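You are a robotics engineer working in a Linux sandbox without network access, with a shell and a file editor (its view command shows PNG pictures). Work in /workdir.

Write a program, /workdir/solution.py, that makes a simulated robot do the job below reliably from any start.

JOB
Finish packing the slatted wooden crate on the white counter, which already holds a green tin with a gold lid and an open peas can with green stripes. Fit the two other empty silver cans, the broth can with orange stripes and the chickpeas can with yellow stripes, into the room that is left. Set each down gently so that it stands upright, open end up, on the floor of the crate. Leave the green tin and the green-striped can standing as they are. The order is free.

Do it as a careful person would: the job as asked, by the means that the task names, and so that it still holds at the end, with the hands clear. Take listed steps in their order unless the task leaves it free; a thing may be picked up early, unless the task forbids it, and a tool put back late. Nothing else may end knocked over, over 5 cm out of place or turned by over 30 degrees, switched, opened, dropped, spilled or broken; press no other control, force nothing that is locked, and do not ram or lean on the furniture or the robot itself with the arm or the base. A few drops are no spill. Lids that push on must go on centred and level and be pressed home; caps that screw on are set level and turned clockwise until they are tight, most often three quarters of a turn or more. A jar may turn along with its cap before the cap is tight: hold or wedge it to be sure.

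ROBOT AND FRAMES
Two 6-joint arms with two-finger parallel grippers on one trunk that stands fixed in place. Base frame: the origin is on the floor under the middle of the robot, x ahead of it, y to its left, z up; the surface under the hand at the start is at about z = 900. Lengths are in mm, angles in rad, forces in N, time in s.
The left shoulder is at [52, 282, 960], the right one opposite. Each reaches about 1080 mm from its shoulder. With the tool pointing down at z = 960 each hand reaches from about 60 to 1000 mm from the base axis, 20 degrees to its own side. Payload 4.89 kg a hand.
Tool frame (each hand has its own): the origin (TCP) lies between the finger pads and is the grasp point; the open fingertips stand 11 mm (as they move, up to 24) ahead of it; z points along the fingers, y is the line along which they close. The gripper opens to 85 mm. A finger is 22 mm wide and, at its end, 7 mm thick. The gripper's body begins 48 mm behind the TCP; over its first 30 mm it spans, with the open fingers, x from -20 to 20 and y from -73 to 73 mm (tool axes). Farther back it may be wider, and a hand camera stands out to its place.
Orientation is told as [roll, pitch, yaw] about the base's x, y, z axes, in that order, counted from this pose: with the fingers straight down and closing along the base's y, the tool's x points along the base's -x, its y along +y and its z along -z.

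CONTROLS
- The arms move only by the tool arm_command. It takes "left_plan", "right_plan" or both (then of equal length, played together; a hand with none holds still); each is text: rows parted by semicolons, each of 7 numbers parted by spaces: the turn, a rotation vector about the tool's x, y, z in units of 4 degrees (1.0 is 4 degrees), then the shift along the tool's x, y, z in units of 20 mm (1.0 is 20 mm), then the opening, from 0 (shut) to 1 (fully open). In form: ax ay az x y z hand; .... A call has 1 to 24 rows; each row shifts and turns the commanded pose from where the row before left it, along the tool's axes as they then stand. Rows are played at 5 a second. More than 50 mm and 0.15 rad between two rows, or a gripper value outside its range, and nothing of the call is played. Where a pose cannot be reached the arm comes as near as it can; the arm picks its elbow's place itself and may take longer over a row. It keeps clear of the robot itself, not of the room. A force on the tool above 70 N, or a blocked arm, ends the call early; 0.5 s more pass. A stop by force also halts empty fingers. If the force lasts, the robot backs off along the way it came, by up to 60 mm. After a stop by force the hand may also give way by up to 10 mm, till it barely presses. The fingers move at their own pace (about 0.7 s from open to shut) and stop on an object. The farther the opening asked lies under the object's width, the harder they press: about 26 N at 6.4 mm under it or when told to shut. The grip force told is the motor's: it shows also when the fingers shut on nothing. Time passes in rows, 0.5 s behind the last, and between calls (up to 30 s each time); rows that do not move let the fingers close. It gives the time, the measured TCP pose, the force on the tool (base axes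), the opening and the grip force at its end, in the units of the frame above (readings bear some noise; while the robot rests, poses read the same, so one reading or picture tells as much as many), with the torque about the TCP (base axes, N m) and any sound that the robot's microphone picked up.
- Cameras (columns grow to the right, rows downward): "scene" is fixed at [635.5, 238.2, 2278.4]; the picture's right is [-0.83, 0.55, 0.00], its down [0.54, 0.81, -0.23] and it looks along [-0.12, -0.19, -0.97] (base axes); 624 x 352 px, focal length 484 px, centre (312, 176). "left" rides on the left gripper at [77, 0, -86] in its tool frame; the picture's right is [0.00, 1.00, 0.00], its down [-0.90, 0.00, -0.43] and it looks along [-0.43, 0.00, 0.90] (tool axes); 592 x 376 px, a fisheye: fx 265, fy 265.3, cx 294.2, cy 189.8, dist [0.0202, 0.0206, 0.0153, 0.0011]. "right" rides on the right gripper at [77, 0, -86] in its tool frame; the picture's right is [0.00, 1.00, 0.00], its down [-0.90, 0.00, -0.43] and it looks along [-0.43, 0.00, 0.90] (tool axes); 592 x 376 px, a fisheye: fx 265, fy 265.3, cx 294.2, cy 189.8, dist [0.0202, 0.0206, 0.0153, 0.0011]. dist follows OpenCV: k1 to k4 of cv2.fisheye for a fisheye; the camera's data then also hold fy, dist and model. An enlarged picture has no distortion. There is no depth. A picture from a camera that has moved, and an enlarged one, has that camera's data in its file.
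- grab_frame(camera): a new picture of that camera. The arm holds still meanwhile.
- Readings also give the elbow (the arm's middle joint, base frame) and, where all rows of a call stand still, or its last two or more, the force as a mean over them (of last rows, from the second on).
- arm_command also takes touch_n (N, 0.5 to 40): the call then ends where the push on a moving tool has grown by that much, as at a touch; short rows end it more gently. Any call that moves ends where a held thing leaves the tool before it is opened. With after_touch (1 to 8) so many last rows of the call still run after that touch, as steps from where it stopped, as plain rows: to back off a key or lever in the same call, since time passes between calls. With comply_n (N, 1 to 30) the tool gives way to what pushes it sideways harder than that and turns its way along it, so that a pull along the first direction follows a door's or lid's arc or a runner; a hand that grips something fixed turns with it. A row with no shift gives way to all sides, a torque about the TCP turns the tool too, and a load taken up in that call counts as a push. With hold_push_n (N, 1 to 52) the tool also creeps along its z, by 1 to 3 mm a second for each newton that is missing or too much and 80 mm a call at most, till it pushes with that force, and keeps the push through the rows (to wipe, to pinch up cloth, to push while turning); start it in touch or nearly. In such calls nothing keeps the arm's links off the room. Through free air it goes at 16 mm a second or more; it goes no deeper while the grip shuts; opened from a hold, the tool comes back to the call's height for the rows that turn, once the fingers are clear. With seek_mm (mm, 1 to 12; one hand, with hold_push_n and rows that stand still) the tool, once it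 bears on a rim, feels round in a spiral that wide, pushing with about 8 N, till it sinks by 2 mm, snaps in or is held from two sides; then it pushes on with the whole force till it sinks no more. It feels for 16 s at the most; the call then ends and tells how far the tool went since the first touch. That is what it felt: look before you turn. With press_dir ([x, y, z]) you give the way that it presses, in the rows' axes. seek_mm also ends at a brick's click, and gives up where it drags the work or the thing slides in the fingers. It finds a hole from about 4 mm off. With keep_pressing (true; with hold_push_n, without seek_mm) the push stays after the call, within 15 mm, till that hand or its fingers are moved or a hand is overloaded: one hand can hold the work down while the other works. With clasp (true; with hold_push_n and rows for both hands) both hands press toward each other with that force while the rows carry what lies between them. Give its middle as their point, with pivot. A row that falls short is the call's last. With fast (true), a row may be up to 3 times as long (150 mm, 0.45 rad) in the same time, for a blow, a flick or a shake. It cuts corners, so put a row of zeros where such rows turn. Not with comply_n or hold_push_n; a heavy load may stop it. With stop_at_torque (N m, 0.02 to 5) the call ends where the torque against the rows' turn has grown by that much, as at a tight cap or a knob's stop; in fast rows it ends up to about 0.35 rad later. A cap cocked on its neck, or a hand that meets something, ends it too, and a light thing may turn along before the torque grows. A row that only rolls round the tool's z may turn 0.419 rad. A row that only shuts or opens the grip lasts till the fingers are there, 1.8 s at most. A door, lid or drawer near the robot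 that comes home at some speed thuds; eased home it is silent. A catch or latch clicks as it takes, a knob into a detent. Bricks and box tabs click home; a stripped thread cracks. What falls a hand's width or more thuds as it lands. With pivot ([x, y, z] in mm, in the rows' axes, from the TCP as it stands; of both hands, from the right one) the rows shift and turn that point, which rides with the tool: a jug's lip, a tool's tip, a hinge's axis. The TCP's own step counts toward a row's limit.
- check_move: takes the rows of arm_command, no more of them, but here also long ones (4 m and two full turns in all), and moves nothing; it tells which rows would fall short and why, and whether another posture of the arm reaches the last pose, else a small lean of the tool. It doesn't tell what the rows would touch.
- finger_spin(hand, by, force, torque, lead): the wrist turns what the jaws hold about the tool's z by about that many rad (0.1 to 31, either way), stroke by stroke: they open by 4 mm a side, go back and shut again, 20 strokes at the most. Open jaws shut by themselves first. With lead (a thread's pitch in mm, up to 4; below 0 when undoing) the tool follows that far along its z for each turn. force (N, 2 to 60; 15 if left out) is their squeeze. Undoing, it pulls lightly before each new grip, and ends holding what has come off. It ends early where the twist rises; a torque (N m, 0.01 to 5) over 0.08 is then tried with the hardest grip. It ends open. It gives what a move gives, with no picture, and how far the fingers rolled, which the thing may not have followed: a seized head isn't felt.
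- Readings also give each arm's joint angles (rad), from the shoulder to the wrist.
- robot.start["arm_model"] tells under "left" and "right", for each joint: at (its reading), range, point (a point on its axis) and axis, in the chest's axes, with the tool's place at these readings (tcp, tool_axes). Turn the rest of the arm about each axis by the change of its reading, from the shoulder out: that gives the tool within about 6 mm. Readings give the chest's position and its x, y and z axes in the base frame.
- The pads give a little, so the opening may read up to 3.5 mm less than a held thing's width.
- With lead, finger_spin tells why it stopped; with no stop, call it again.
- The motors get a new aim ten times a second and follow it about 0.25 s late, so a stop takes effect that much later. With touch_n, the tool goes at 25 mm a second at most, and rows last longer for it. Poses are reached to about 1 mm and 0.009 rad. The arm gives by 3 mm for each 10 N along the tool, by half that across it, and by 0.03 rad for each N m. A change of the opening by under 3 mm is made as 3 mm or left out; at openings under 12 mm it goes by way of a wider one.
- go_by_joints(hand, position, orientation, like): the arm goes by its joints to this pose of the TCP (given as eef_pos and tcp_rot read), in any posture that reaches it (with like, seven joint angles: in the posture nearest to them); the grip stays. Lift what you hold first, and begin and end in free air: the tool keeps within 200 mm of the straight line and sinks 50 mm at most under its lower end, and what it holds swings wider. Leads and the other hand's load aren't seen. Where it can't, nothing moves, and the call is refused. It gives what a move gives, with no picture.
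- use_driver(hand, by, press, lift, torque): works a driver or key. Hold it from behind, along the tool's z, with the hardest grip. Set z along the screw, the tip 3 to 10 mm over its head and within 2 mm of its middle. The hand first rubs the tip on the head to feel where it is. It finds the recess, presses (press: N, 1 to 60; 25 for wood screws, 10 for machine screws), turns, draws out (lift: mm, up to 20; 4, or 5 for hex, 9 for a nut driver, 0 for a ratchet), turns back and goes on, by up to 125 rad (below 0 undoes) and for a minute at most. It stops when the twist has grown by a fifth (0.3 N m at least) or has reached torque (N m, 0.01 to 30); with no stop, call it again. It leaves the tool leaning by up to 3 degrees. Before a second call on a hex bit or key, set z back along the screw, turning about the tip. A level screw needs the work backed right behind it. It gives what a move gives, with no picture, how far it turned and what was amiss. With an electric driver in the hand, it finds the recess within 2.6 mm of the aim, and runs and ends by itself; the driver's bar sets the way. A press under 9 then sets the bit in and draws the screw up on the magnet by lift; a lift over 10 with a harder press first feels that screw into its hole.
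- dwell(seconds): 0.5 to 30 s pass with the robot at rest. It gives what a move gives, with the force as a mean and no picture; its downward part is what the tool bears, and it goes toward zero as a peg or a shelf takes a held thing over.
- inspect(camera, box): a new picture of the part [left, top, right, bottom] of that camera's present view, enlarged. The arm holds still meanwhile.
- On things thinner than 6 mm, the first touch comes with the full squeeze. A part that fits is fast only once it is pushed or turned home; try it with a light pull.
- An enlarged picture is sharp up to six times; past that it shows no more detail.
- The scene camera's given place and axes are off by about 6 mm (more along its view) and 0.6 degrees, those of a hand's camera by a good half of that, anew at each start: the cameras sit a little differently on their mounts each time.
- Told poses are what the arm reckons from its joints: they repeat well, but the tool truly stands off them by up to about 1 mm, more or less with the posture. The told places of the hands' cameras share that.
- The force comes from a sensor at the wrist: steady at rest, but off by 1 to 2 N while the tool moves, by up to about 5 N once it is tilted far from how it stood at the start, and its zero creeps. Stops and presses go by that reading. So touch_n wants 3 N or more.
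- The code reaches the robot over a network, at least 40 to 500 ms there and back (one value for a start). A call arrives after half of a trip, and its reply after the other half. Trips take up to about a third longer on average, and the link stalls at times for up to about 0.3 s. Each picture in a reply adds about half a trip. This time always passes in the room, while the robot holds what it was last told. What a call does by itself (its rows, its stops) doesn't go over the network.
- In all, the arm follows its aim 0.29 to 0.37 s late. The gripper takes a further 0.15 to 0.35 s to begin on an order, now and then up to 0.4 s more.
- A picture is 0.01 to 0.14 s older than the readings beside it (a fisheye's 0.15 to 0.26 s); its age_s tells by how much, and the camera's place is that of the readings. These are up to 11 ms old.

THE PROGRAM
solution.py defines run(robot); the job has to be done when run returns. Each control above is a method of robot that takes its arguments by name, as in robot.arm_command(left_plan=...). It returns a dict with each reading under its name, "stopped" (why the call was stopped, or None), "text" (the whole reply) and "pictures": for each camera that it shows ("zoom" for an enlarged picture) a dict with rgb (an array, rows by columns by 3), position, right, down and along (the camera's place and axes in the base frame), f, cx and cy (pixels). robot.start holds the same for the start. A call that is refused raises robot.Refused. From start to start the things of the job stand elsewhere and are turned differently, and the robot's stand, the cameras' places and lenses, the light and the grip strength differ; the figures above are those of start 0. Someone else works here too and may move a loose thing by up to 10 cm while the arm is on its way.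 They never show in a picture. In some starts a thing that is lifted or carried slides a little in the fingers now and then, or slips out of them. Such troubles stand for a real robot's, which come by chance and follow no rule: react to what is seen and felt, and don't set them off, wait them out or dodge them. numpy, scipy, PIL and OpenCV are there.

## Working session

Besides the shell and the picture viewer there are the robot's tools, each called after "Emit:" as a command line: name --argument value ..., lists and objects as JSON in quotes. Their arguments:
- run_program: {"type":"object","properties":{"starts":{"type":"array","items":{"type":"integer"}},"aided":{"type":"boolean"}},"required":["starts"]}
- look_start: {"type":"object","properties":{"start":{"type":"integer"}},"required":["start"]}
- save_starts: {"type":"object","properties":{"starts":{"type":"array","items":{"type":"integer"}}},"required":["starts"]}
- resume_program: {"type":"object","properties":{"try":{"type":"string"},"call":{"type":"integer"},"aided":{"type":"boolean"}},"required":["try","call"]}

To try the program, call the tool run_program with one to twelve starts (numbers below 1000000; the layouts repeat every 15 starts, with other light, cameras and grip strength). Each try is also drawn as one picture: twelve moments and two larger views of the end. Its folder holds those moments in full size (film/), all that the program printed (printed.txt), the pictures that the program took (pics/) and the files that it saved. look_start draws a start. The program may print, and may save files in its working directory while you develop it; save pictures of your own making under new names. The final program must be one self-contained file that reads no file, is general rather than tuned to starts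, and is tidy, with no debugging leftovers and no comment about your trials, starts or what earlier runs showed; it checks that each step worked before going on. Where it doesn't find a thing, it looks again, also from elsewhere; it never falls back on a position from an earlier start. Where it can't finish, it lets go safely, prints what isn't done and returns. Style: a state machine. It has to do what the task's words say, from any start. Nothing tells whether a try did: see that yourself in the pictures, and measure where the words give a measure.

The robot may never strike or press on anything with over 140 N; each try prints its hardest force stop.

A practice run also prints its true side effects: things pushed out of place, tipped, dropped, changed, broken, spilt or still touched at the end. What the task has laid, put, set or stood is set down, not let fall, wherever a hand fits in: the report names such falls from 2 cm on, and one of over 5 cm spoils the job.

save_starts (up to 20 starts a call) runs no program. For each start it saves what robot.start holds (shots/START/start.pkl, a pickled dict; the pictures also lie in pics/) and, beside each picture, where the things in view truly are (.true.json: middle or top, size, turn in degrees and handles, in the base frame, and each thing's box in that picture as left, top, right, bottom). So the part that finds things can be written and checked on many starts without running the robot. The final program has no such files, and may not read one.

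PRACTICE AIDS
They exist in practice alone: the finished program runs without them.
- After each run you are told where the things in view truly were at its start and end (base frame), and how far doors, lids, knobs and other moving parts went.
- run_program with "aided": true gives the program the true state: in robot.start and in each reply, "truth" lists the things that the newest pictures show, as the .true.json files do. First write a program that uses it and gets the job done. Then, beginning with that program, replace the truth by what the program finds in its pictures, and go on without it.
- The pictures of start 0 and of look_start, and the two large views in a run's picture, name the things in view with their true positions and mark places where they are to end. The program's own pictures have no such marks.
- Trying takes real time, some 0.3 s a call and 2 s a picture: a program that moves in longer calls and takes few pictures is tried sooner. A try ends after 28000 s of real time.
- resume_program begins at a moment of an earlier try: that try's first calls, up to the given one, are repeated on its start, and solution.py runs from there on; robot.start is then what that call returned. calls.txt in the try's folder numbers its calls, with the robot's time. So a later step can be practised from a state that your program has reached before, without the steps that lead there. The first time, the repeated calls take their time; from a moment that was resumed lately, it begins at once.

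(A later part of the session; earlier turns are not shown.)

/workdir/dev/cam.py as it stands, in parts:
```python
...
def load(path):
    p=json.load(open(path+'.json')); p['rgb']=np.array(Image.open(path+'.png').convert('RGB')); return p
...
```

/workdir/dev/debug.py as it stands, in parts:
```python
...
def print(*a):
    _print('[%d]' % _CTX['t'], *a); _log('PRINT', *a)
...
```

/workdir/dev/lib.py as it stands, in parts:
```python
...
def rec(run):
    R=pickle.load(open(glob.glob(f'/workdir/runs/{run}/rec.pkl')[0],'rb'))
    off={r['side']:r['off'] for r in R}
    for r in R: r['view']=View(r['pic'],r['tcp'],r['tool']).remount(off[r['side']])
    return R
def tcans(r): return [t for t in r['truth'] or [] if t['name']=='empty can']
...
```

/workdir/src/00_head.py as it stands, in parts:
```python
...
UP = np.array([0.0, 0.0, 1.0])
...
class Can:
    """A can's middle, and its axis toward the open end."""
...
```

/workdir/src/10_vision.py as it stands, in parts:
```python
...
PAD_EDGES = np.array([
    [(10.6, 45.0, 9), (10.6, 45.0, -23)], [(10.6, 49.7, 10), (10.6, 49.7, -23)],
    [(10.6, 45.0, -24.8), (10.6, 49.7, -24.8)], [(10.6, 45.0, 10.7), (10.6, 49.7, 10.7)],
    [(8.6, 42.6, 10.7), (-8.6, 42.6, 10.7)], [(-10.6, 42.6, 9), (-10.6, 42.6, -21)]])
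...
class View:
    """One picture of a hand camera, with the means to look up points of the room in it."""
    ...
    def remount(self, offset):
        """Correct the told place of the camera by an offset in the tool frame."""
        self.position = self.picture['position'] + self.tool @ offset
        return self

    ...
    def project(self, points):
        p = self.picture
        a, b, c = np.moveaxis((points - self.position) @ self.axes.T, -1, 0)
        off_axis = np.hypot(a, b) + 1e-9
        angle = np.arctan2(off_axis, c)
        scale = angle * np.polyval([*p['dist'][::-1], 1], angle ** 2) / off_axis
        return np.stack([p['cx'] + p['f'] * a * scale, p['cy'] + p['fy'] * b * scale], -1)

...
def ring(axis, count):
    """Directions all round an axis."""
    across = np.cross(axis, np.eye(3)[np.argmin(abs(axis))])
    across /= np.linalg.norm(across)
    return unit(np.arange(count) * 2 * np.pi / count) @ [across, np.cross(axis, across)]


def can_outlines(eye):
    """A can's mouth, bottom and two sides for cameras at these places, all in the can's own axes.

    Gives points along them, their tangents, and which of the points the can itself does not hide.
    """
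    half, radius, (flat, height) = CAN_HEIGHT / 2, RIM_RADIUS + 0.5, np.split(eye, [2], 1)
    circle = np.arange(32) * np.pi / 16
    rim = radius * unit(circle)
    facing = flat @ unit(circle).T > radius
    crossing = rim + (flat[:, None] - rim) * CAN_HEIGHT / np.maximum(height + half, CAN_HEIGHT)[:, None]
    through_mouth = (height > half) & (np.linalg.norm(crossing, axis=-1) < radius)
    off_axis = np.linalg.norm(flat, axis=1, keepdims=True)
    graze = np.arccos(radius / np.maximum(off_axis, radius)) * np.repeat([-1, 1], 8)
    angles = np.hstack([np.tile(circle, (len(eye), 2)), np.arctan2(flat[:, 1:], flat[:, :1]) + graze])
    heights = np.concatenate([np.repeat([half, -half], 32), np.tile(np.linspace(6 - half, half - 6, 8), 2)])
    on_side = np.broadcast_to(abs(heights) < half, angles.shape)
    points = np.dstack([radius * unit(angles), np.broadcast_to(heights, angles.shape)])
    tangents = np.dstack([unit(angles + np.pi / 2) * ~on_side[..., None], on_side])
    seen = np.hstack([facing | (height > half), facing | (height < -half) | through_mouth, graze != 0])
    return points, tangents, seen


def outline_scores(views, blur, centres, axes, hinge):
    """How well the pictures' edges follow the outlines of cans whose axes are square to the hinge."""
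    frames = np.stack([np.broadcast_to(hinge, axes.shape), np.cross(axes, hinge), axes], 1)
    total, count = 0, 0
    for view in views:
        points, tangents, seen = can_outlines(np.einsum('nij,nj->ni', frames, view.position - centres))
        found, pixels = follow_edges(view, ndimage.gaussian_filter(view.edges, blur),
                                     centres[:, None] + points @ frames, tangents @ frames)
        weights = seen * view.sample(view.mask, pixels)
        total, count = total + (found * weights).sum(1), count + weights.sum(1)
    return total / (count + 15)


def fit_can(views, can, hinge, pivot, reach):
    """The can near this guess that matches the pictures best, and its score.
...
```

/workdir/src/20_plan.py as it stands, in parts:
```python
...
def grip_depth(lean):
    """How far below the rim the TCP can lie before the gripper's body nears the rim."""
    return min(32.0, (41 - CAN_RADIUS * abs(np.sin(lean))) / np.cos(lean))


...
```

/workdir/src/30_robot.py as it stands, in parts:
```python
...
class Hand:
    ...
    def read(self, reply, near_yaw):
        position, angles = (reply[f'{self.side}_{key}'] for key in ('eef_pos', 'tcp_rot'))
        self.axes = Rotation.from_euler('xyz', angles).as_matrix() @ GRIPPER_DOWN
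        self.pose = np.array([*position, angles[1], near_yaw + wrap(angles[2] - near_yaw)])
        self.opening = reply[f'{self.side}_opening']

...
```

```bash
cd /workdir; cat dev/tf.py; cat dev/show.py; cat dev/te.py; python3 dev/tf.py 016 2>&1 | tail -32
```

```text
# close-look and in-hand fits against the truth
exec(open('/workdir/dev/lib.py').read())
import os
for a in sys.argv[2:]:
    if '=' in a: exec(a)
out=[]
for d in sorted(glob.glob('/workdir/runs/'+sys.argv[1]+'*/rec.pkl')):
    run=d.split('/')[3]; R=rec(run); line=[]
    for r in R:
        if r['state'] not in('approach','grasp','carry','set_down') or not tcans(r): continue
        v=r['view']; t=min(tcans(r),key=lambda t:np.linalg.norm(t['centre']-v.tcp)); c=np.array(t['centre'])
        pitch=np.arcsin(np.clip(v.tool[2,0],-1,1))
        if r['state']=='approach':
            g=Can(c+(5,-4,0)); f,s=fit_can([v],g,np.array([0,1.,0]),g.centre,(0,57,57,0))
            g=Can(c+(5,300,0)*np.array([1,np.sign(c[1]),1])); s2=fit_can([v],g,np.array([0,1.,0]),g.centre,(0,57,57,0))[1]
        else:
            h=v.tool[:,1]; ax=UP-h*h[2]; ax/=np.linalg.norm(ax)
            g=Can(v.tcp-(55-grip_depth(pitch))*ax,ax); f,s=fit_can([v],g,h,v.tcp,(0.5,9,2.5,36)); s2=0
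        e=(f.centre-c); tl=np.degrees(np.arccos(min(f.axis[2],1)))
        out.append((r['state'][0]=='a',pitch,np.hypot(*e[:2]),e[2],tl-t['tilt'],s,s2))
        if np.linalg.norm(e)>4.5 or abs(tl-t['tilt'])>5 or s<.33: print(run,r['state'],'p%.1f'%pitch,e,'tilt %.0f/%d'%(tl,t['tilt']),'s %.2f'%s)
o=np.array(out); np.set_printoptions(precision=2)
for k in(1,0):
    q=o[o[:,0]==k]; print('approach' if k else 'held',len(q),'rms',np.sqrt((q[:,2:5]**2).mean(0)),'mean',q[:,2:5].mean(0),'score',np.percentile(q[:,5],[0,5,50]),'false',q[:,6].max())
exec(open('/workdir/dev/lib.py').read())
# usage: show.py cols scale run:i,j,k ...
rs=[]
for a in sys.argv[3:]:
    run,ix=a.split(':'); R=rec(run); rs+=[(f'{run}:{i}',R[int(i)]) for i in ix.split(',')]
show(rs,int(sys.argv[1]),float(sys.argv[2]))
import sys,re,glob,numpy as np
exec(open('dev/tp.py').read().split('def scene_of')[0].split("LAY=")[1].join(['LAY=','']))
for f in sorted(glob.glob(f'/workdir/runs/{sys.argv[1]}*/log.txt')):
    k=int(re.search(r'start(\d+)',f)[1]); r,c,a,b=LAY[k%15]; out=[]
    for l in open(f):
        if l.startswith('  scene'):
            m=re.findall(r'origin=array\(\[(.*?)\]\), angle=(?:np.float64\()?([-\d.e]+)',l)
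            o=np.array(eval(m[1][0]))-c; out.append('(%.0f,%.0f,%.1f)'%(*o,np.degrees(float(m[1][1]))-90))
            e=np.array(eval(m[0][0]))-r
    print(k,k%15,'corner',e,np.degrees(float(m[0][1])).round(1),' '.join(out[:6]))
016_start102 grasp p0.0 [-0.8 -2.5 -2.4] tilt 2/0 s 0.26
016_start102 grasp p-0.0 [ 2.2 -0.2 -0.1] tilt 1/0 s 0.33
016_start103 carry p-0.0 [-1.2 -2.3  5. ] tilt 1/3 s 0.38
016_start103 set_down p-0.0 [-1.3 -1.4  5.9] tilt 2/5 s 0.30
016_start103 set_down p-0.0 [-0.9 -1.8  7.5] tilt 2/6 s 0.31
016_start103 carry p0.2 [-0.   0.1 -6.1] tilt 1/0 s 0.38
016_start103 carry p0.2 [ 0.4 -0.3 -5. ] tilt 0/1 s 0.38
016_start103 set_down p0.2 [ 0.3 11.   2.4] tilt 12/1 s 0.34
016_start103 set_down p0.2 [-0.4  0.7 -8.2] tilt 0/1 s 0.38
016_start105 grasp p-0.0 [-1.8 -2.3  0.2] tilt 1/0 s 0.30
016_start105 set_down p-0.0 [-0.6 -1.9  1.7] tilt 0/0 s 0.30
016_start105 set_down p-0.0 [-1.8 -2.4  2.8] tilt 0/0 s 0.29
016_start105 grasp p0.0 [-0.1 -2.9  2.3] tilt 0/0 s 0.26
016_start105 set_down p0.0 [-1.7  0.5 -4.4] tilt 0/1 s 0.37
016_start105 grasp p-0.0 [ 0.6  0.3 -1.5] tilt 0/0 s 0.32
016_start106 set_down p0.0 [-0.8  3.1  3.3] tilt 0/0 s 0.38
016_start106 grasp p-0.0 [-0.8  3.5  4.9] tilt 1/0 s 0.38
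016_start106 carry p-0.0 [0.2 2.5 3. ] tilt 0/1 s 0.30
016_start109 grasp p0.5 [3.3 0.3 6.3] tilt 4/0 s 0.42
016_start109 carry p0.5 [ 4.3 -1.6  6.1] tilt 5/0 s 0.43
016_start109 carry p0.4 [ 5.2 -0.2 11.3] tilt 0/5 s 0.43
016_start109 set_down p0.4 [ 5.9 -0.3  3.3] tilt 0/5 s 0.40
016_start109 carry p0.4 [ 4.8 -0.3  7.4] tilt 1/5 s 0.45
016_start109 carry p0.4 [ 3.7 -1.7  4.4] tilt 1/5 s 0.43
016_start109 set_down p0.4 [ 3.8 -1.5  7.6] tilt 1/5 s 0.42
016_start109 set_down p0.4 [ 4.1 -1.6  2.5] tilt 1/5 s 0.44
approach 32 rms [1.33 0.   0.  ] mean [1.21 0.   0.  ] score [0.41 0.42 0.49] false 0.2601264054370037
held 127 rms [2.23 2.7  1.74] mean [ 1.76  0.84 -0.06] score [0.26 0.31 0.42] false 0.0
```

```bash
cd /workdir; python3 dev/show.py 2 1 016_start109:54,55,56,58
```

```text
(no output)
```

View /workdir/t.png

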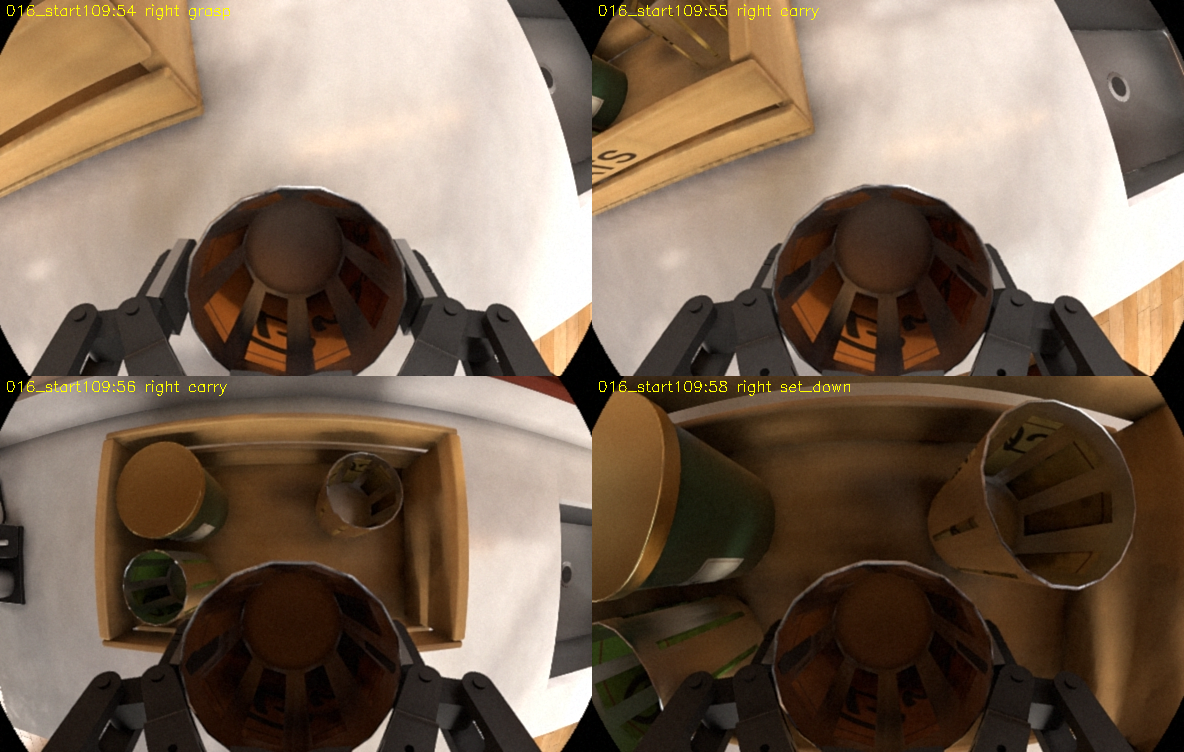

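```bash
cd /workdir; cat > dev/ov.py <<'E'
exec(open('/workdir/dev/lib.py').read())
run,ix=sys.argv[1].split(':'); R=rec(run); ims=[]
for i in map(int,ix.split(',')):
    r=R[i]; v=r['view']; K=2; im=cv2.resize(r['pic']['rgb'],None,fx=K,fy=K,interpolation=cv2.INTER_CUBIC)
    im=(255*(im/255.)**.6).astype(np.uint8)
    def dots(P,col):
        for u in v.project(P): cv2.circle(im,(int(K*u[0]+.5),int(K*u[1]+.5)),1,col,-1)
    for t in tcans(r):
        c=Can(np.array(t['centre']))
        if t['tilt']<1: dots(c.mouth+36*ring(UP,32),(0,255,0)); dots(c.foot+36*ring(UP,32),(0,255,0))
    t=min(tcans(r),key=lambda t:np.linalg.norm(t['centre']-v.tcp)); pitch=np.arcsin(v.tool[2,0])
    h=v.tool[:,1]; g=Can(v.tcp-(55-grip_depth(pitch))*UP); f,s=fit_can([v],g,h,v.tcp,(0.5,9,2.5,36))
    dots(f.mouth+36*ring(f.axis,32),(255,0,0)); dots(f.foot+36*ring(f.axis,32),(255,0,0))
    if not r['shut']:
        a,b=np.vstack([PAD_EDGES,PAD_EDGES*[1,-1,1]]).transpose(1,0,2); dots(v.tcp+np.linspace(a,b,8).reshape(-1,3)@v.tool.T,(0,255,255))
    print(i,r['off'],t['centre'],f.centre,f.axis,s,v.tcp)
    ims.append(im[K*130:,K*130:K*460])
Image.fromarray(np.hstack(ims)).save('t.png')
E
python3 dev/ov.py 016_start109:53,54
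```

```text
53 [0.  1.2 6.9] [635.0, -170.0, 955.0] [ 632.9 -174.5 1029.3] [-0.1  0.   1. ] 0.3690467483810402 [ 631.5 -175.7 1045.5]
54 [0.  1.2 6.9] [635.0, -170.0, 955.0] [ 638.3 -169.7  961.3] [-0.1  0.   1. ] 0.424159244923168 [ 637.7 -169.5  983.7]
```

View /workdir/t.png

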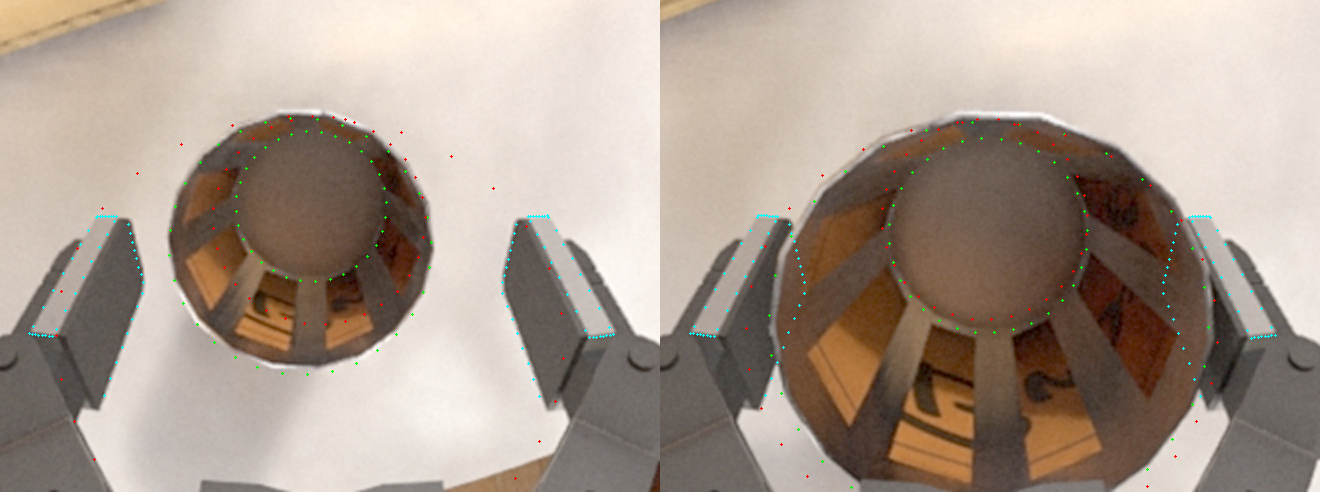

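```bash
cd /workdir; ls runs | sed 's/_.*//' | uniq -c | tr '\n' ' '; cat > dev/mkheld.py <<'E'
# collect in-hand pictures with truth
exec(open('/workdir/dev/lib.py').read())
out=[]
for d in sorted(glob.glob('/workdir/runs/*/rec.pkl')):
    run=d.split('/')[3]
    if run[:3] not in sys.argv[1:]: continue
    R=pickle.load(open(d,'rb')); off={r['side']:r['off'] for r in R}
    for i,r in enumerate(R):
        if r['state'] not in('grasp','carry','set_down') or not tcans(r): continue
        t=min(tcans(r),key=lambda t:np.linalg.norm(t['centre']-r['tcp']))
        if np.linalg.norm(t['centre']-r['tcp'])>60 or t['tilt']>20: continue
        out.append(dict(run=run,i=i,state=r['state'],pic=r['pic'],tcp=r['tcp'],tool=r['tool'],off=off[r['side']],c=np.array(t['centre']),tilt=t['tilt']))
pickle.dump(out,open('/workdir/dev/held.pkl','wb')); print(len(out))
E
python3 dev/mkheld.py 010 011 013 014 016
cat > dev/th.py <<'E'
# in-hand fits against the truth; variants by exec
exec(open('/workdir/dev/lib.py').read())
H=pickle.load(open('/workdir/dev/held.pkl','rb'))
def prep(v): pass
VERB=0; STEP=1
for a in sys.argv[1:]: exec(a)
out=[]
for r in H[::STEP]:
    v=View(r['pic'],r['tcp'],r['tool']).remount(r['off']); prep(v)
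    pitch=np.arcsin(np.clip(v.tool[2,0],-1,1)); h=v.tool[:,1]; ax=UP-h*h[2]; ax/=np.linalg.norm(ax)
    g=Can(v.tcp-(55-grip_depth(pitch))*ax,ax); f,s=fit_can([v],g,h,v.tcp,(0.5,9,2.5,36))
    e=f.centre-r['c']; tl=np.degrees(f.tilt); lean=np.arctan2(*( [1,-1]*(UP@v.tool)[[0,2]]))
    out.append((lean,np.hypot(*e[:2]),e[2],tl-r['tilt'],s))
    if VERB and (np.linalg.norm(e)>5 or abs(tl-r['tilt'])>3.5): print(r['run'],r['i'],r['state'],'l%.1f'%lean,e,'tilt %.0f/%d'%(tl,r['tilt']),'s %.2f'%s)
o=np.array(out); np.set_printoptions(precision=2)
for a,b in((-2,-.4),(-.4,-.1),(-.1,.1),(.1,.4),(.4,2)):
    q=o[(o[:,0]>a)&(o[:,0]<=b)]
    if len(q): print((a,b),len(q),'rms',np.sqrt((q[:,1:4]**2).mean(0)),'zmean %.1f'%q[:,2].mean(),'max',abs(q[:,1:4]).max(0),'score',np.percentile(q[:,4],[0,50]))
E
time python3 dev/th.py > /tmp/a.txt &
python3 dev/th.py 'GRIPPER_OUTLINE=np.array([(15,376),(75,280),(130,278),(165,300),(205,350),(383,350),(423,300),(458,278),(513,280),(573,376)])' > /tmp/b.txt; wait; cat /tmp/a.txt /tmp/b.txt
```

```text
      1 002       1 003       6 004      12 005      12 006       1 007       2 008       2 009       8 010      12 011      12 012       8 013      12 014       8 015       8 016 489
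(-2, -0.4) 15 rms [2.12 1.76 0.72] zmean -0.2 max [3.57 5.65 1.09] score [0.17 0.44]
(-0.4, -0.1) 17 rms [2.44 1.65 0.6 ] zmean -1.0 max [5.71 4.45 1.16] score [0.28 0.38]
(-0.1, 0.1) 267 rms [1.83 2.   0.93] zmean 0.2 max [4.66 8.66 3.88] score [0.21 0.39]
(0.1, 0.4) 83 rms [1.98 2.38 1.45] zmean 0.2 max [10.96  8.21 10.94] score [0.3  0.44]
(0.4, 2) 107 rms [1.7  2.59 1.42] zmean 0.3 max [ 5.91 11.26  5.  ] score [0.35 0.44]
(-2, -0.4) 15 rms [2.52 6.46 2.44] zmean -1.9 max [ 6.52 23.78  7.44] score [0.2  0.45]
(-0.4, -0.1) 17 rms [0.99 1.08 0.64] zmean -0.8 max [1.66 1.81 1.12] score [0.38 0.44]
(-0.1, 0.1) 267 rms [1.49 1.19 0.74] zmean -0.8 max [3.58 3.4  2.33] score [0.31 0.46]
(0.1, 0.4) 83 rms [1.42 1.37 0.88] zmean -1.0 max [3.34 3.67 2.43] score [0.38 0.48]
(0.4, 2) 107 rms [1.71 1.38 1.44] zmean -0.5 max [ 5.32 10.11  5.  ] score [0.4 0.5]
real	2m38.306s
user	2m23.743s
sys	0m12.530s
```

```bash
cd /workdir; G='GRIPPER_OUTLINE=np.array([(15,376),(75,280),(130,278),(165,300),(205,350),(383,350),(423,300),(458,278),(513,280),(573,376)])'
F='H=[r for r in H if abs(r["tool"][2,0])>0.38]'
python3 dev/th.py "$G" "$F" VERB=1 > /tmp/a.txt & python3 dev/th.py "$F" VERB=1 > /tmp/b.txt; wait; cat /tmp/a.txt; echo; cat /tmp/b.txt
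```

```text
014_start89 25 grasp l-0.5 [-1.2 -1.5  6.7] tilt 2/0 s 0.42
014_start89 29 set_down l-0.5 [  6.5  -0.1 -23.8] tilt 7/0 s 0.20
016_start109 54 grasp l0.5 [ 3.1  0.4 10.1] tilt 4/0 s 0.43
016_start109 55 carry l0.5 [ 4.8 -1.8 -0. ] tilt 5/0 s 0.49
016_start109 56 carry l0.4 [ 5.2 -0.2 -0.7] tilt 0/5 s 0.47
016_start109 57 set_down l0.4 [ 5.1 -1.1 -1.2] tilt 0/5 s 0.46
016_start109 59 carry l0.4 [ 4.7 -0.3 -1.6] tilt 1/5 s 0.49
016_start109 60 carry l0.4 [ 4.9 -2.  -0.9] tilt 0/5 s 0.49
016_start109 61 set_down l0.4 [ 3.6 -1.5  0.9] tilt 1/5 s 0.47
016_start109 62 set_down l0.4 [ 4.  -1.6 -0.5] tilt 1/5 s 0.49
(-2, -0.4) 15 rms [2.52 6.46 2.44] zmean -1.9 max [ 6.52 23.78  7.44] score [0.2  0.45]
(0.1, 0.4) 26 rms [1.54 1.07 0.88] zmean -0.5 max [3.34 2.6  2.43] score [0.42 0.54]
(0.4, 2) 107 rms [1.71 1.38 1.44] zmean -0.5 max [ 5.32 10.11  5.  ] score [0.4 0.5]

010_start46 27 carry l0.4 [-0.9  0.6  5.1] tilt 0/1 s 0.54
010_start48 25 grasp l0.4 [ 0.6 -1.1 -9. ] tilt 0/0 s 0.53
011_start61 30 set_down l0.4 [ 2.8 -4.1  1.4] tilt 3/2 s 0.41
013_start78 44 set_down l0.4 [ 0.3 -0.1 -6. ] tilt 0/0 s 0.48
014_start89 29 set_down l-0.5 [-3.2 -0.1  5.7] tilt 0/0 s 0.17
016_start109 54 grasp l0.5 [3.3 0.3 6.3] tilt 4/0 s 0.42
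016_start109 55 carry l0.5 [ 4.3 -1.6  6.1] tilt 5/0 s 0.43
016_start109 56 carry l0.4 [ 5.2 -0.2 11.3] tilt 0/5 s 0.43
016_start109 57 set_down l0.4 [ 5.9 -0.3  3.3] tilt 0/5 s 0.40
016_start109 59 carry l0.4 [ 4.8 -0.3  7.4] tilt 1/5 s 0.45
016_start109 60 carry l0.4 [ 3.7 -1.7  4.4] tilt 1/5 s 0.43
016_start109 61 set_down l0.4 [ 3.8 -1.5  7.6] tilt 1/5 s 0.42
016_start109 62 set_down l0.4 [ 4.1 -1.6  2.5] tilt 1/5 s 0.44
(-2, -0.4) 15 rms [2.12 1.76 0.72] zmean -0.2 max [3.57 5.65 1.09] score [0.17 0.44]
(0.1, 0.4) 26 rms [1.85 2.08 0.88] zmean 0.6 max [4.95 4.01 2.43] score [0.41 0.5 ]
(0.4, 2) 107 rms [1.7  2.59 1.42] zmean 0.3 max [ 5.91 11.26  5.  ] score [0.35 0.44]
```

```bash
cd /workdir; python3 dev/show.py 3 0.75 014_start89:25,27,29; sed -i 's/through_mouth = (height > half) & (np.linalg.norm(crossing, axis=-1) < radius)/through_mouth = (height > half) \& (np.linalg.norm(crossing, axis=-1) < radius - MG)/' src/10_vision.py
G='GRIPPER_OUTLINE=np.array([(15,376),(75,280),(130,278),(165,300),(205,350),(383,350),(423,300),(458,278),(513,280),(573,376)])'
F='H=[r for r in H if abs(r["tool"][2,0])>0.1]'
python3 dev/th.py "$G" "$F" VERB=1 MG=3 > /tmp/a.txt & python3 dev/th.py "$G" "$F" VERB=1 MG=6 > /tmp/b.txt; wait; cat /tmp/a.txt; echo; cat /tmp/b.txt
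```

```text
014_start89 25 grasp l-0.5 [-1.2 -1.5  6.7] tilt 2/0 s 0.42
014_start89 29 set_down l-0.5 [  6.5  -0.1 -23.8] tilt 7/0 s 0.20
016_start109 54 grasp l0.5 [ 3.1  0.4 10.1] tilt 4/0 s 0.43
016_start109 55 carry l0.5 [ 4.8 -1.8 -0. ] tilt 5/0 s 0.48
016_start109 56 carry l0.4 [ 5.8 -0.2 -0.7] tilt 1/5 s 0.47
016_start109 57 set_down l0.4 [ 5.7 -0.3 -0.5] tilt 1/5 s 0.45
016_start109 59 carry l0.4 [ 4.7 -0.3 -1.6] tilt 1/5 s 0.48
016_start109 60 carry l0.4 [ 4.9 -2.  -0.9] tilt 0/5 s 0.50
016_start109 61 set_down l0.4 [ 3.6 -1.5  0.9] tilt 1/5 s 0.48
016_start109 62 set_down l0.4 [ 4.  -1.6  0.2] tilt 1/5 s 0.50
(-2, -0.4) 15 rms [2.52 6.46 2.44] zmean -1.9 max [ 6.52 23.78  7.44] score [0.2  0.45]
(-0.4, -0.1) 17 rms [0.99 1.08 0.64] zmean -0.8 max [1.66 1.81 1.12] score [0.38 0.44]
(0.1, 0.4) 83 rms [1.53 1.35 0.86] zmean -0.9 max [4.14 2.88 2.43] score [0.38 0.5 ]
(0.4, 2) 107 rms [1.83 1.39 1.39] zmean -0.5 max [ 5.76 10.11  4.9 ] score [0.4 0.5]

011_start61 30 set_down l0.4 [ 2.8 -4.1  0.5] tilt 3/2 s 0.44
014_start89 25 grasp l-0.5 [-1.2 -1.5  6.7] tilt 2/0 s 0.42
014_start89 29 set_down l-0.5 [  6.5  -0.1 -23.8] tilt 7/0 s 0.20
016_start109 54 grasp l0.5 [ 3.1  0.4 10.1] tilt 4/0 s 0.45
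016_start109 55 carry l0.5 [ 4.8 -1.8 -0. ] tilt 5/0 s 0.52
016_start109 56 carry l0.4 [ 5.2 -0.2 -0.7] tilt 0/5 s 0.49
016_start109 57 set_down l0.4 [ 5.7 -0.3 -0.5] tilt 1/5 s 0.47
016_start109 59 carry l0.4 [ 4.7 -0.3 -1.6] tilt 1/5 s 0.51
016_start109 60 carry l0.4 [ 4.9 -2.  -0.9] tilt 0/5 s 0.52
016_start109 61 set_down l0.4 [ 3.6 -1.5  0.9] tilt 1/5 s 0.51
016_start109 62 set_down l0.4 [ 4.  -1.6  0.2] tilt 1/5 s 0.53
016_start109 70 grasp l0.5 [ 5.3 -1.6  0.3] tilt 5/0 s 0.50
016_start109 71 carry l0.5 [ 5.4 -1.6 -0.2] tilt 5/0 s 0.51
(-2, -0.4) 15 rms [2.52 6.46 2.44] zmean -1.9 max [ 6.52 23.78  7.44] score [0.2  0.45]
(-0.4, -0.1) 17 rms [0.99 1.08 0.64] zmean -0.8 max [1.66 1.81 1.12] score [0.38 0.44]
(0.1, 0.4) 83 rms [1.54 1.36 0.9 ] zmean -0.8 max [4.99 3.67 2.51] score [0.39 0.5 ]
(0.4, 2) 107 rms [1.95 1.37 1.56] zmean -0.4 max [ 5.74 10.11  5.  ] score [0.4  0.51]
```

View /workdir/t.png

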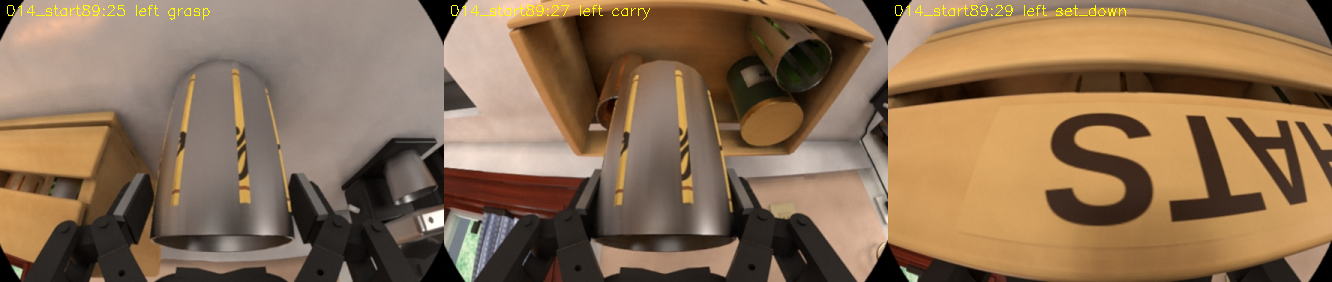

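```bash
cd /workdir; sed -i 's/^run,ix=/MG=3; GRIPPER_OUTLINE=np.array([(15,376),(75,280),(130,278),(165,300),(205,350),(383,350),(423,300),(458,278),(513,280),(573,376)]); run,ix=/' dev/ov.py; sed -i 's/cv2.circle(im,(int(K\*u\[0\]+.5),int(K\*u\[1\]+.5)),1,col,-1)/cv2.circle(im,(int(K*u[0]+K\/2),int(K*u[1]+K\/2)),2,col,-1)/; s/K=2;/K=3;/; s/im\[K\*130:,K\*130:K\*460\]/im[K*170:,K*170:K*420]/' dev/ov.py; python3 dev/ov.py 016_start109:55,71
```

```text
55 [0.  1.2 6.9] [635.0, -169.0, 1017.0] [ 639.8 -170.7 1017. ] [-0.1  0.   1. ] 0.4845587134505127 [ 636.8 -169.9 1045.3]
71 [0.  1.2 6.9] [628.0, -167.0, 1017.0] [ 629.6 -167.6 1015.9] [0. 0. 1.] 0.4890094956318796 [ 629.6 -167.6 1045.9]
```

View /workdir/t.png

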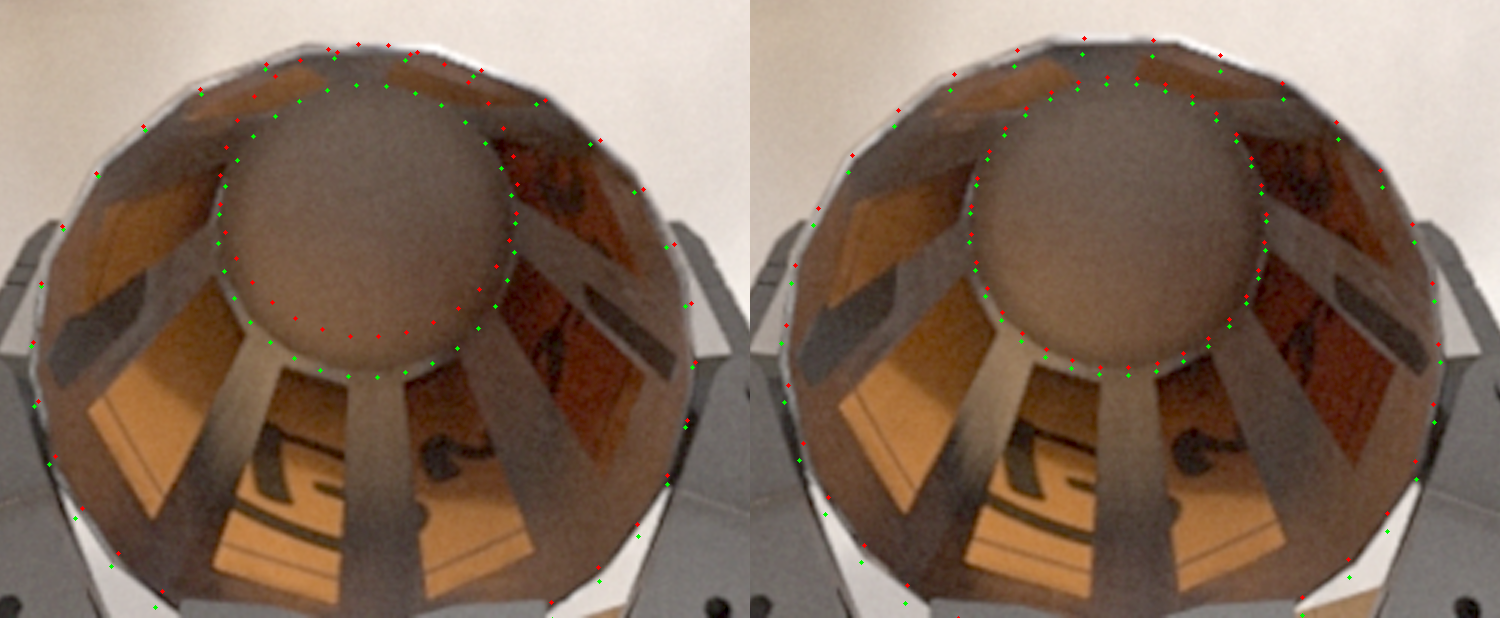

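```bash
cd /workdir; sed -i 's|    return total / (count + 15)$|    return total / (KM * count.mean() + (1 - KM) * count + 15)|' src/10_vision.py
G='GRIPPER_OUTLINE=np.array([(15,376),(75,280),(130,278),(165,300),(205,350),(383,350),(423,300),(458,278),(513,280),(573,376)])'
F='H=[r for k,r in enumerate(H) if abs(r["tool"][2,0])>0.1 or k%4==0]'
python3 dev/th.py "$G" "$F" VERB=1 MG=3 KM=1 > /tmp/a.txt & python3 dev/th.py "$G" "$F" VERB=1 MG=6 KM=1 > /tmp/b.txt; wait; cat /tmp/a.txt; echo; cat /tmp/b.txt;  python3 dev/th.py "$G" "$F" VERB=1 MG=6 KM=.5 > /tmp/a.txt & python3 dev/th.py "$G" "$F" VERB=1 MG=0 KM=1 > /tmp/b.txt; wait; echo; cat /tmp/a.txt; echo; cat /tmp/b.txt
```

```text
011_start61 30 set_down l0.4 [ 2.8 -4.1  0.5] tilt 3/2 s 0.46
014_start89 29 set_down l-0.5 [  6.5  -0.1 -23.8] tilt 7/0 s 0.20
014_start92 16 set_down l0.0 [-2.5 -4.4 -5.1] tilt 7/2 s 0.29
016_start109 54 grasp l0.5 [ 4.7 -1.7 -1.2] tilt 5/0 s 0.50
016_start109 55 carry l0.5 [ 4.9 -1.8 -0.8] tilt 5/0 s 0.54
016_start109 56 carry l0.4 [ 5.2 -0.2 -0.7] tilt 0/5 s 0.51
016_start109 57 set_down l0.4 [ 5.7 -1.1 -1.2] tilt 1/5 s 0.51
016_start109 58 set_down l0.4 [ 4.  -0.7 -2.1] tilt 0/4 s 0.49
016_start109 59 carry l0.4 [ 4.7 -0.3 -1.6] tilt 1/5 s 0.52
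016_start109 60 carry l0.4 [ 4.9 -2.  -0.9] tilt 0/5 s 0.54
016_start109 61 set_down l0.4 [ 4.9 -1.8 -0.7] tilt 0/5 s 0.52
016_start109 62 set_down l0.4 [ 4.  -1.6 -2. ] tilt 1/5 s 0.54
016_start109 70 grasp l0.5 [ 5.3 -1.6  0.3] tilt 5/0 s 0.52
016_start109 71 carry l0.5 [ 5.4 -1.6 -0.2] tilt 5/0 s 0.54
016_start109 72 carry l0.5 [ 5.2 -1.4  1.2] tilt 5/0 s 0.52
(-2, -0.4) 15 rms [2.52 6.24 2.06] zmean -2.4 max [ 6.52 23.78  7.44] score [0.2  0.49]
(-0.4, -0.1) 17 rms [1.   1.34 0.74] zmean -1.2 max [1.92 2.1  1.14] score [0.36 0.44]
(-0.1, 0.1) 66 rms [1.66 1.49 0.99] zmean -1.1 max [5.07 5.1  5.1 ] score [0.29 0.45]
(0.1, 0.4) 83 rms [1.54 1.44 0.83] zmean -1.0 max [4.99 3.31 2.43] score [0.38 0.5 ]
(0.4, 2) 107 rms [2.11 1.1  1.72] zmean -0.7 max [5.84 2.91 5.  ] score [0.41 0.52]

010_start49 28 set_down l0.5 [ 6.4 -2.1  1.6] tilt 7/0 s 0.49
010_start49 29 set_down l0.5 [ 6.4 -1.7  1.7] tilt 7/1 s 0.48
011_start59 13 grasp l0.5 [ 4.5 -3.9  1. ] tilt 6/0 s 0.54
011_start59 14 carry l0.5 [ 4.5 -3.1  0.6] tilt 6/0 s 0.53
011_start59 16 set_down l0.5 [ 4.8 -4.1 -0. ] tilt 6/0 s 0.52
011_start59 17 set_down l0.5 [ 4.4 -2.7  0.6] tilt 6/0 s 0.46
011_start59 27 carry l0.5 [ 7.4 -0.7  2.6] tilt 10/0 s 0.47
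011_start61 30 set_down l0.4 [ 2.8 -4.1  0.5] tilt 3/2 s 0.48
014_start89 29 set_down l-0.5 [  6.5  -0.1 -23.8] tilt 7/0 s 0.20
014_start92 16 set_down l0.0 [-2.5 -4.4 -5.1] tilt 7/2 s 0.29
014_start94 25 grasp l0.5 [ 5.1 -1.3  0.8] tilt 6/0 s 0.56
014_start94 26 carry l0.5 [ 5.2 -1.3 -0. ] tilt 6/0 s 0.57
014_start94 27 carry l0.5 [5.4 0.1 1.3] tilt 7/0 s 0.51
014_start94 29 set_down l0.5 [ 4.8  0.1 -0.5] tilt 6/0 s 0.51
016_start109 54 grasp l0.5 [ 4.7 -1.7 -1.2] tilt 5/0 s 0.53
016_start109 55 carry l0.5 [ 4.9 -1.8 -0.8] tilt 5/0 s 0.58
016_start109 56 carry l0.4 [ 5.2 -0.2 -0.7] tilt 0/5 s 0.55
016_start109 57 set_down l0.4 [ 5.7 -1.1 -1.2] tilt 1/5 s 0.54
016_start109 58 set_down l0.4 [ 4.  -0.7 -2.1] tilt 0/4 s 0.53
016_start109 59 carry l0.4 [ 4.7 -0.3 -1.6] tilt 1/5 s 0.55
016_start109 60 carry l0.4 [ 4.9 -2.  -0.9] tilt 0/5 s 0.58
016_start109 61 set_down l0.4 [ 4.9 -1.8 -0.7] tilt 0/5 s 0.56
016_start109 62 set_down l0.4 [ 4.  -1.6 -2. ] tilt 1/5 s 0.57
016_start109 70 grasp l0.5 [ 5.3 -1.6  0.3] tilt 5/0 s 0.55
016_start109 71 carry l0.5 [ 5.4 -1.6 -0.2] tilt 5/0 s 0.57
016_start109 72 carry l0.5 [ 6.5 -1.8  1.4] tilt 6/0 s 0.54
016_start109 73 set_down l0.5 [ 5.  -1.6  0.3] tilt 5/0 s 0.51
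016_start109 74 set_down l0.5 [ 5.4 -1.7  0. ] tilt 5/0 s 0.52
(-2, -0.4) 15 rms [2.52 6.24 2.06] zmean -2.4 max [ 6.52 23.78  7.44] score [0.2  0.49]
(-0.4, -0.1) 17 rms [1.   1.34 0.74] zmean -1.2 max [1.92 2.1  1.14] score [0.36 0.44]
(-0.1, 0.1) 66 rms [1.66 1.49 0.99] zmean -1.1 max [5.07 5.1  5.1 ] score [0.29 0.46]
(0.1, 0.4) 83 rms [1.52 1.46 0.8 ] zmean -1.0 max [4.99 3.35 2.43] score [0.39 0.5 ]
(0.4, 2) 107 rms [2.94 1.05 2.86] zmean -0.4 max [7.46 2.75 9.83] score [0.42 0.54]

011_start59 14 carry l0.5 [ 4.4 -2.1  0.5] tilt 5/0 s 0.50
011_start61 30 set_down l0.4 [ 2.8 -4.1  0.5] tilt 3/2 s 0.46
014_start89 29 set_down l-0.5 [  6.5  -0.1 -23.8] tilt 7/0 s 0.20
014_start94 25 grasp l0.5 [ 5.1 -1.3  0.8] tilt 6/0 s 0.53
016_start109 54 grasp l0.5 [ 3.1  0.4 10.1] tilt 4/0 s 0.47
016_start109 55 carry l0.5 [ 4.9 -1.8 -0.8] tilt 5/0 s 0.54
016_start109 56 carry l0.4 [ 5.2 -0.2 -0.7] tilt 0/5 s 0.52
016_start109 57 set_down l0.4 [ 5.7 -1.1 -1.2] tilt 1/5 s 0.51
016_start109 58 set_down l0.4 [ 4.  -0.7 -2.1] tilt 0/4 s 0.50
016_start109 59 carry l0.4 [ 4.7 -0.3 -1.6] tilt 1/5 s 0.53
016_start109 60 carry l0.4 [ 4.9 -2.  -0.9] tilt 0/5 s 0.55
016_start109 61 set_down l0.4 [ 3.6 -1.5  0.9] tilt 1/5 s 0.53
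016_start109 62 set_down l0.4 [ 4.  -1.6 -0.5] tilt 1/5 s 0.55
016_start109 70 grasp l0.5 [ 5.3 -1.6  0.3] tilt 5/0 s 0.53
016_start109 71 carry l0.5 [ 5.4 -1.6 -0.2] tilt 5/0 s 0.54
016_start109 72 carry l0.5 [ 5.2 -1.4  1.2] tilt 5/0 s 0.51
(-2, -0.4) 15 rms [2.52 6.24 2.06] zmean -2.4 max [ 6.52 23.78  7.44] score [0.2  0.47]
(-0.4, -0.1) 17 rms [0.93 1.32 0.74] zmean -1.1 max [1.66 2.1  1.14] score [0.36 0.44]
(-0.1, 0.1) 66 rms [1.5  1.25 0.74] zmean -0.9 max [3.18 3.4  1.21] score [0.36 0.46]
(0.1, 0.4) 83 rms [1.52 1.41 0.81] zmean -0.9 max [4.99 3.67 2.43] score [0.39 0.5 ]
(0.4, 2) 107 rms [2.16 1.42 1.82] zmean -0.4 max [ 5.84 10.11  6.06] score [0.41 0.52]

011_start59 27 carry l0.5 [ 6.9 -0.7  2.5] tilt 9/0 s 0.45
011_start61 30 set_down l0.4 [ 2.8 -4.1  0.5] tilt 3/2 s 0.46
014_start89 29 set_down l-0.5 [  6.5  -0.1 -23.8] tilt 7/0 s 0.20
014_start92 16 set_down l0.0 [-2.5 -4.4 -5.1] tilt 7/2 s 0.29
014_start94 25 grasp l0.5 [ 5.1 -1.3  0.8] tilt 6/0 s 0.54
014_start94 26 carry l0.5 [ 5.2 -1.3 -0. ] tilt 6/0 s 0.55
014_start94 27 carry l0.5 [-0.3  0.1  0. ] tilt 4/0 s 0.46
014_start94 29 set_down l0.5 [5.5 0.9 0.4] tilt 6/0 s 0.49
016_start100 45 carry l0.4 [ -4.5   0.6 -18.4] tilt 0/4 s 0.51
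016_start103 45 set_down l0.2 [ 0.3 11.   2.4] tilt 12/1 s 0.43
016_start104 14 grasp l0.5 [ 7.6 -4.2  0.6] tilt 9/0 s 0.50
016_start104 15 carry l0.5 [ 8.4 -4.5  0.7] tilt 9/0 s 0.45
016_start104 17 set_down l0.5 [ 8.4 -5.3  0.9] tilt 10/0 s 0.48
016_start104 18 set_down l0.5 [ 8.6 -5.2  0.2] tilt 9/0 s 0.43
016_start109 54 grasp l0.5 [ 3.3 -1.3 -0.6] tilt 4/0 s 0.50
016_start109 55 carry l0.5 [ 4.9 -1.8 -0.8] tilt 5/0 s 0.55
016_start109 56 carry l0.4 [ 5.2 -0.2 -0.7] tilt 0/5 s 0.53
016_start109 57 set_down l0.4 [ 5.1 -1.1 -1.2] tilt 0/5 s 0.52
016_start109 59 carry l0.4 [ 4.7 -0.3 -1.6] tilt 1/5 s 0.55
016_start109 60 carry l0.4 [ 4.9 -2.  -0.9] tilt 0/5 s 0.54
016_start109 61 set_down l0.4 [ 3.6 -1.5  0.9] tilt 1/5 s 0.52
016_start109 62 set_down l0.4 [ 4.  -1.6 -2. ] tilt 1/5 s 0.55
016_start109 70 grasp l0.5 [ 5.3 -1.6  0.3] tilt 5/0 s 0.53
016_start109 71 carry l0.5 [ 5.4 -1.6 -0.2] tilt 5/0 s 0.56
016_start109 72 carry l0.5 [ 6.5 -1.8  1.4] tilt 6/0 s 0.51
016_start109 73 set_down l0.5 [ 5.  -1.6  0.3] tilt 5/0 s 0.49
016_start109 74 set_down l0.5 [ 5.4 -1.7  0. ] tilt 5/0 s 0.51
(-2, -0.4) 15 rms [2.52 6.24 2.06] zmean -2.4 max [ 6.52 23.78  7.44] score [0.2  0.49]
(-0.4, -0.1) 17 rms [1.   1.34 0.74] zmean -1.2 max [1.92 2.1  1.14] score [0.36 0.44]
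(-0.1, 0.1) 66 rms [1.61 1.47 1.04] zmean -1.1 max [5.07 5.1  5.1 ] score [0.29 0.45]
(0.1, 0.4) 83 rms [1.96 1.49 1.48] zmean -1.0 max [10.96  3.67 10.94] score [0.38 0.49]
(0.4, 2) 107 rms [3.05 2.11 2.93] zmean -0.7 max [10.04 18.43 10.25] score [0.4  0.52]
```

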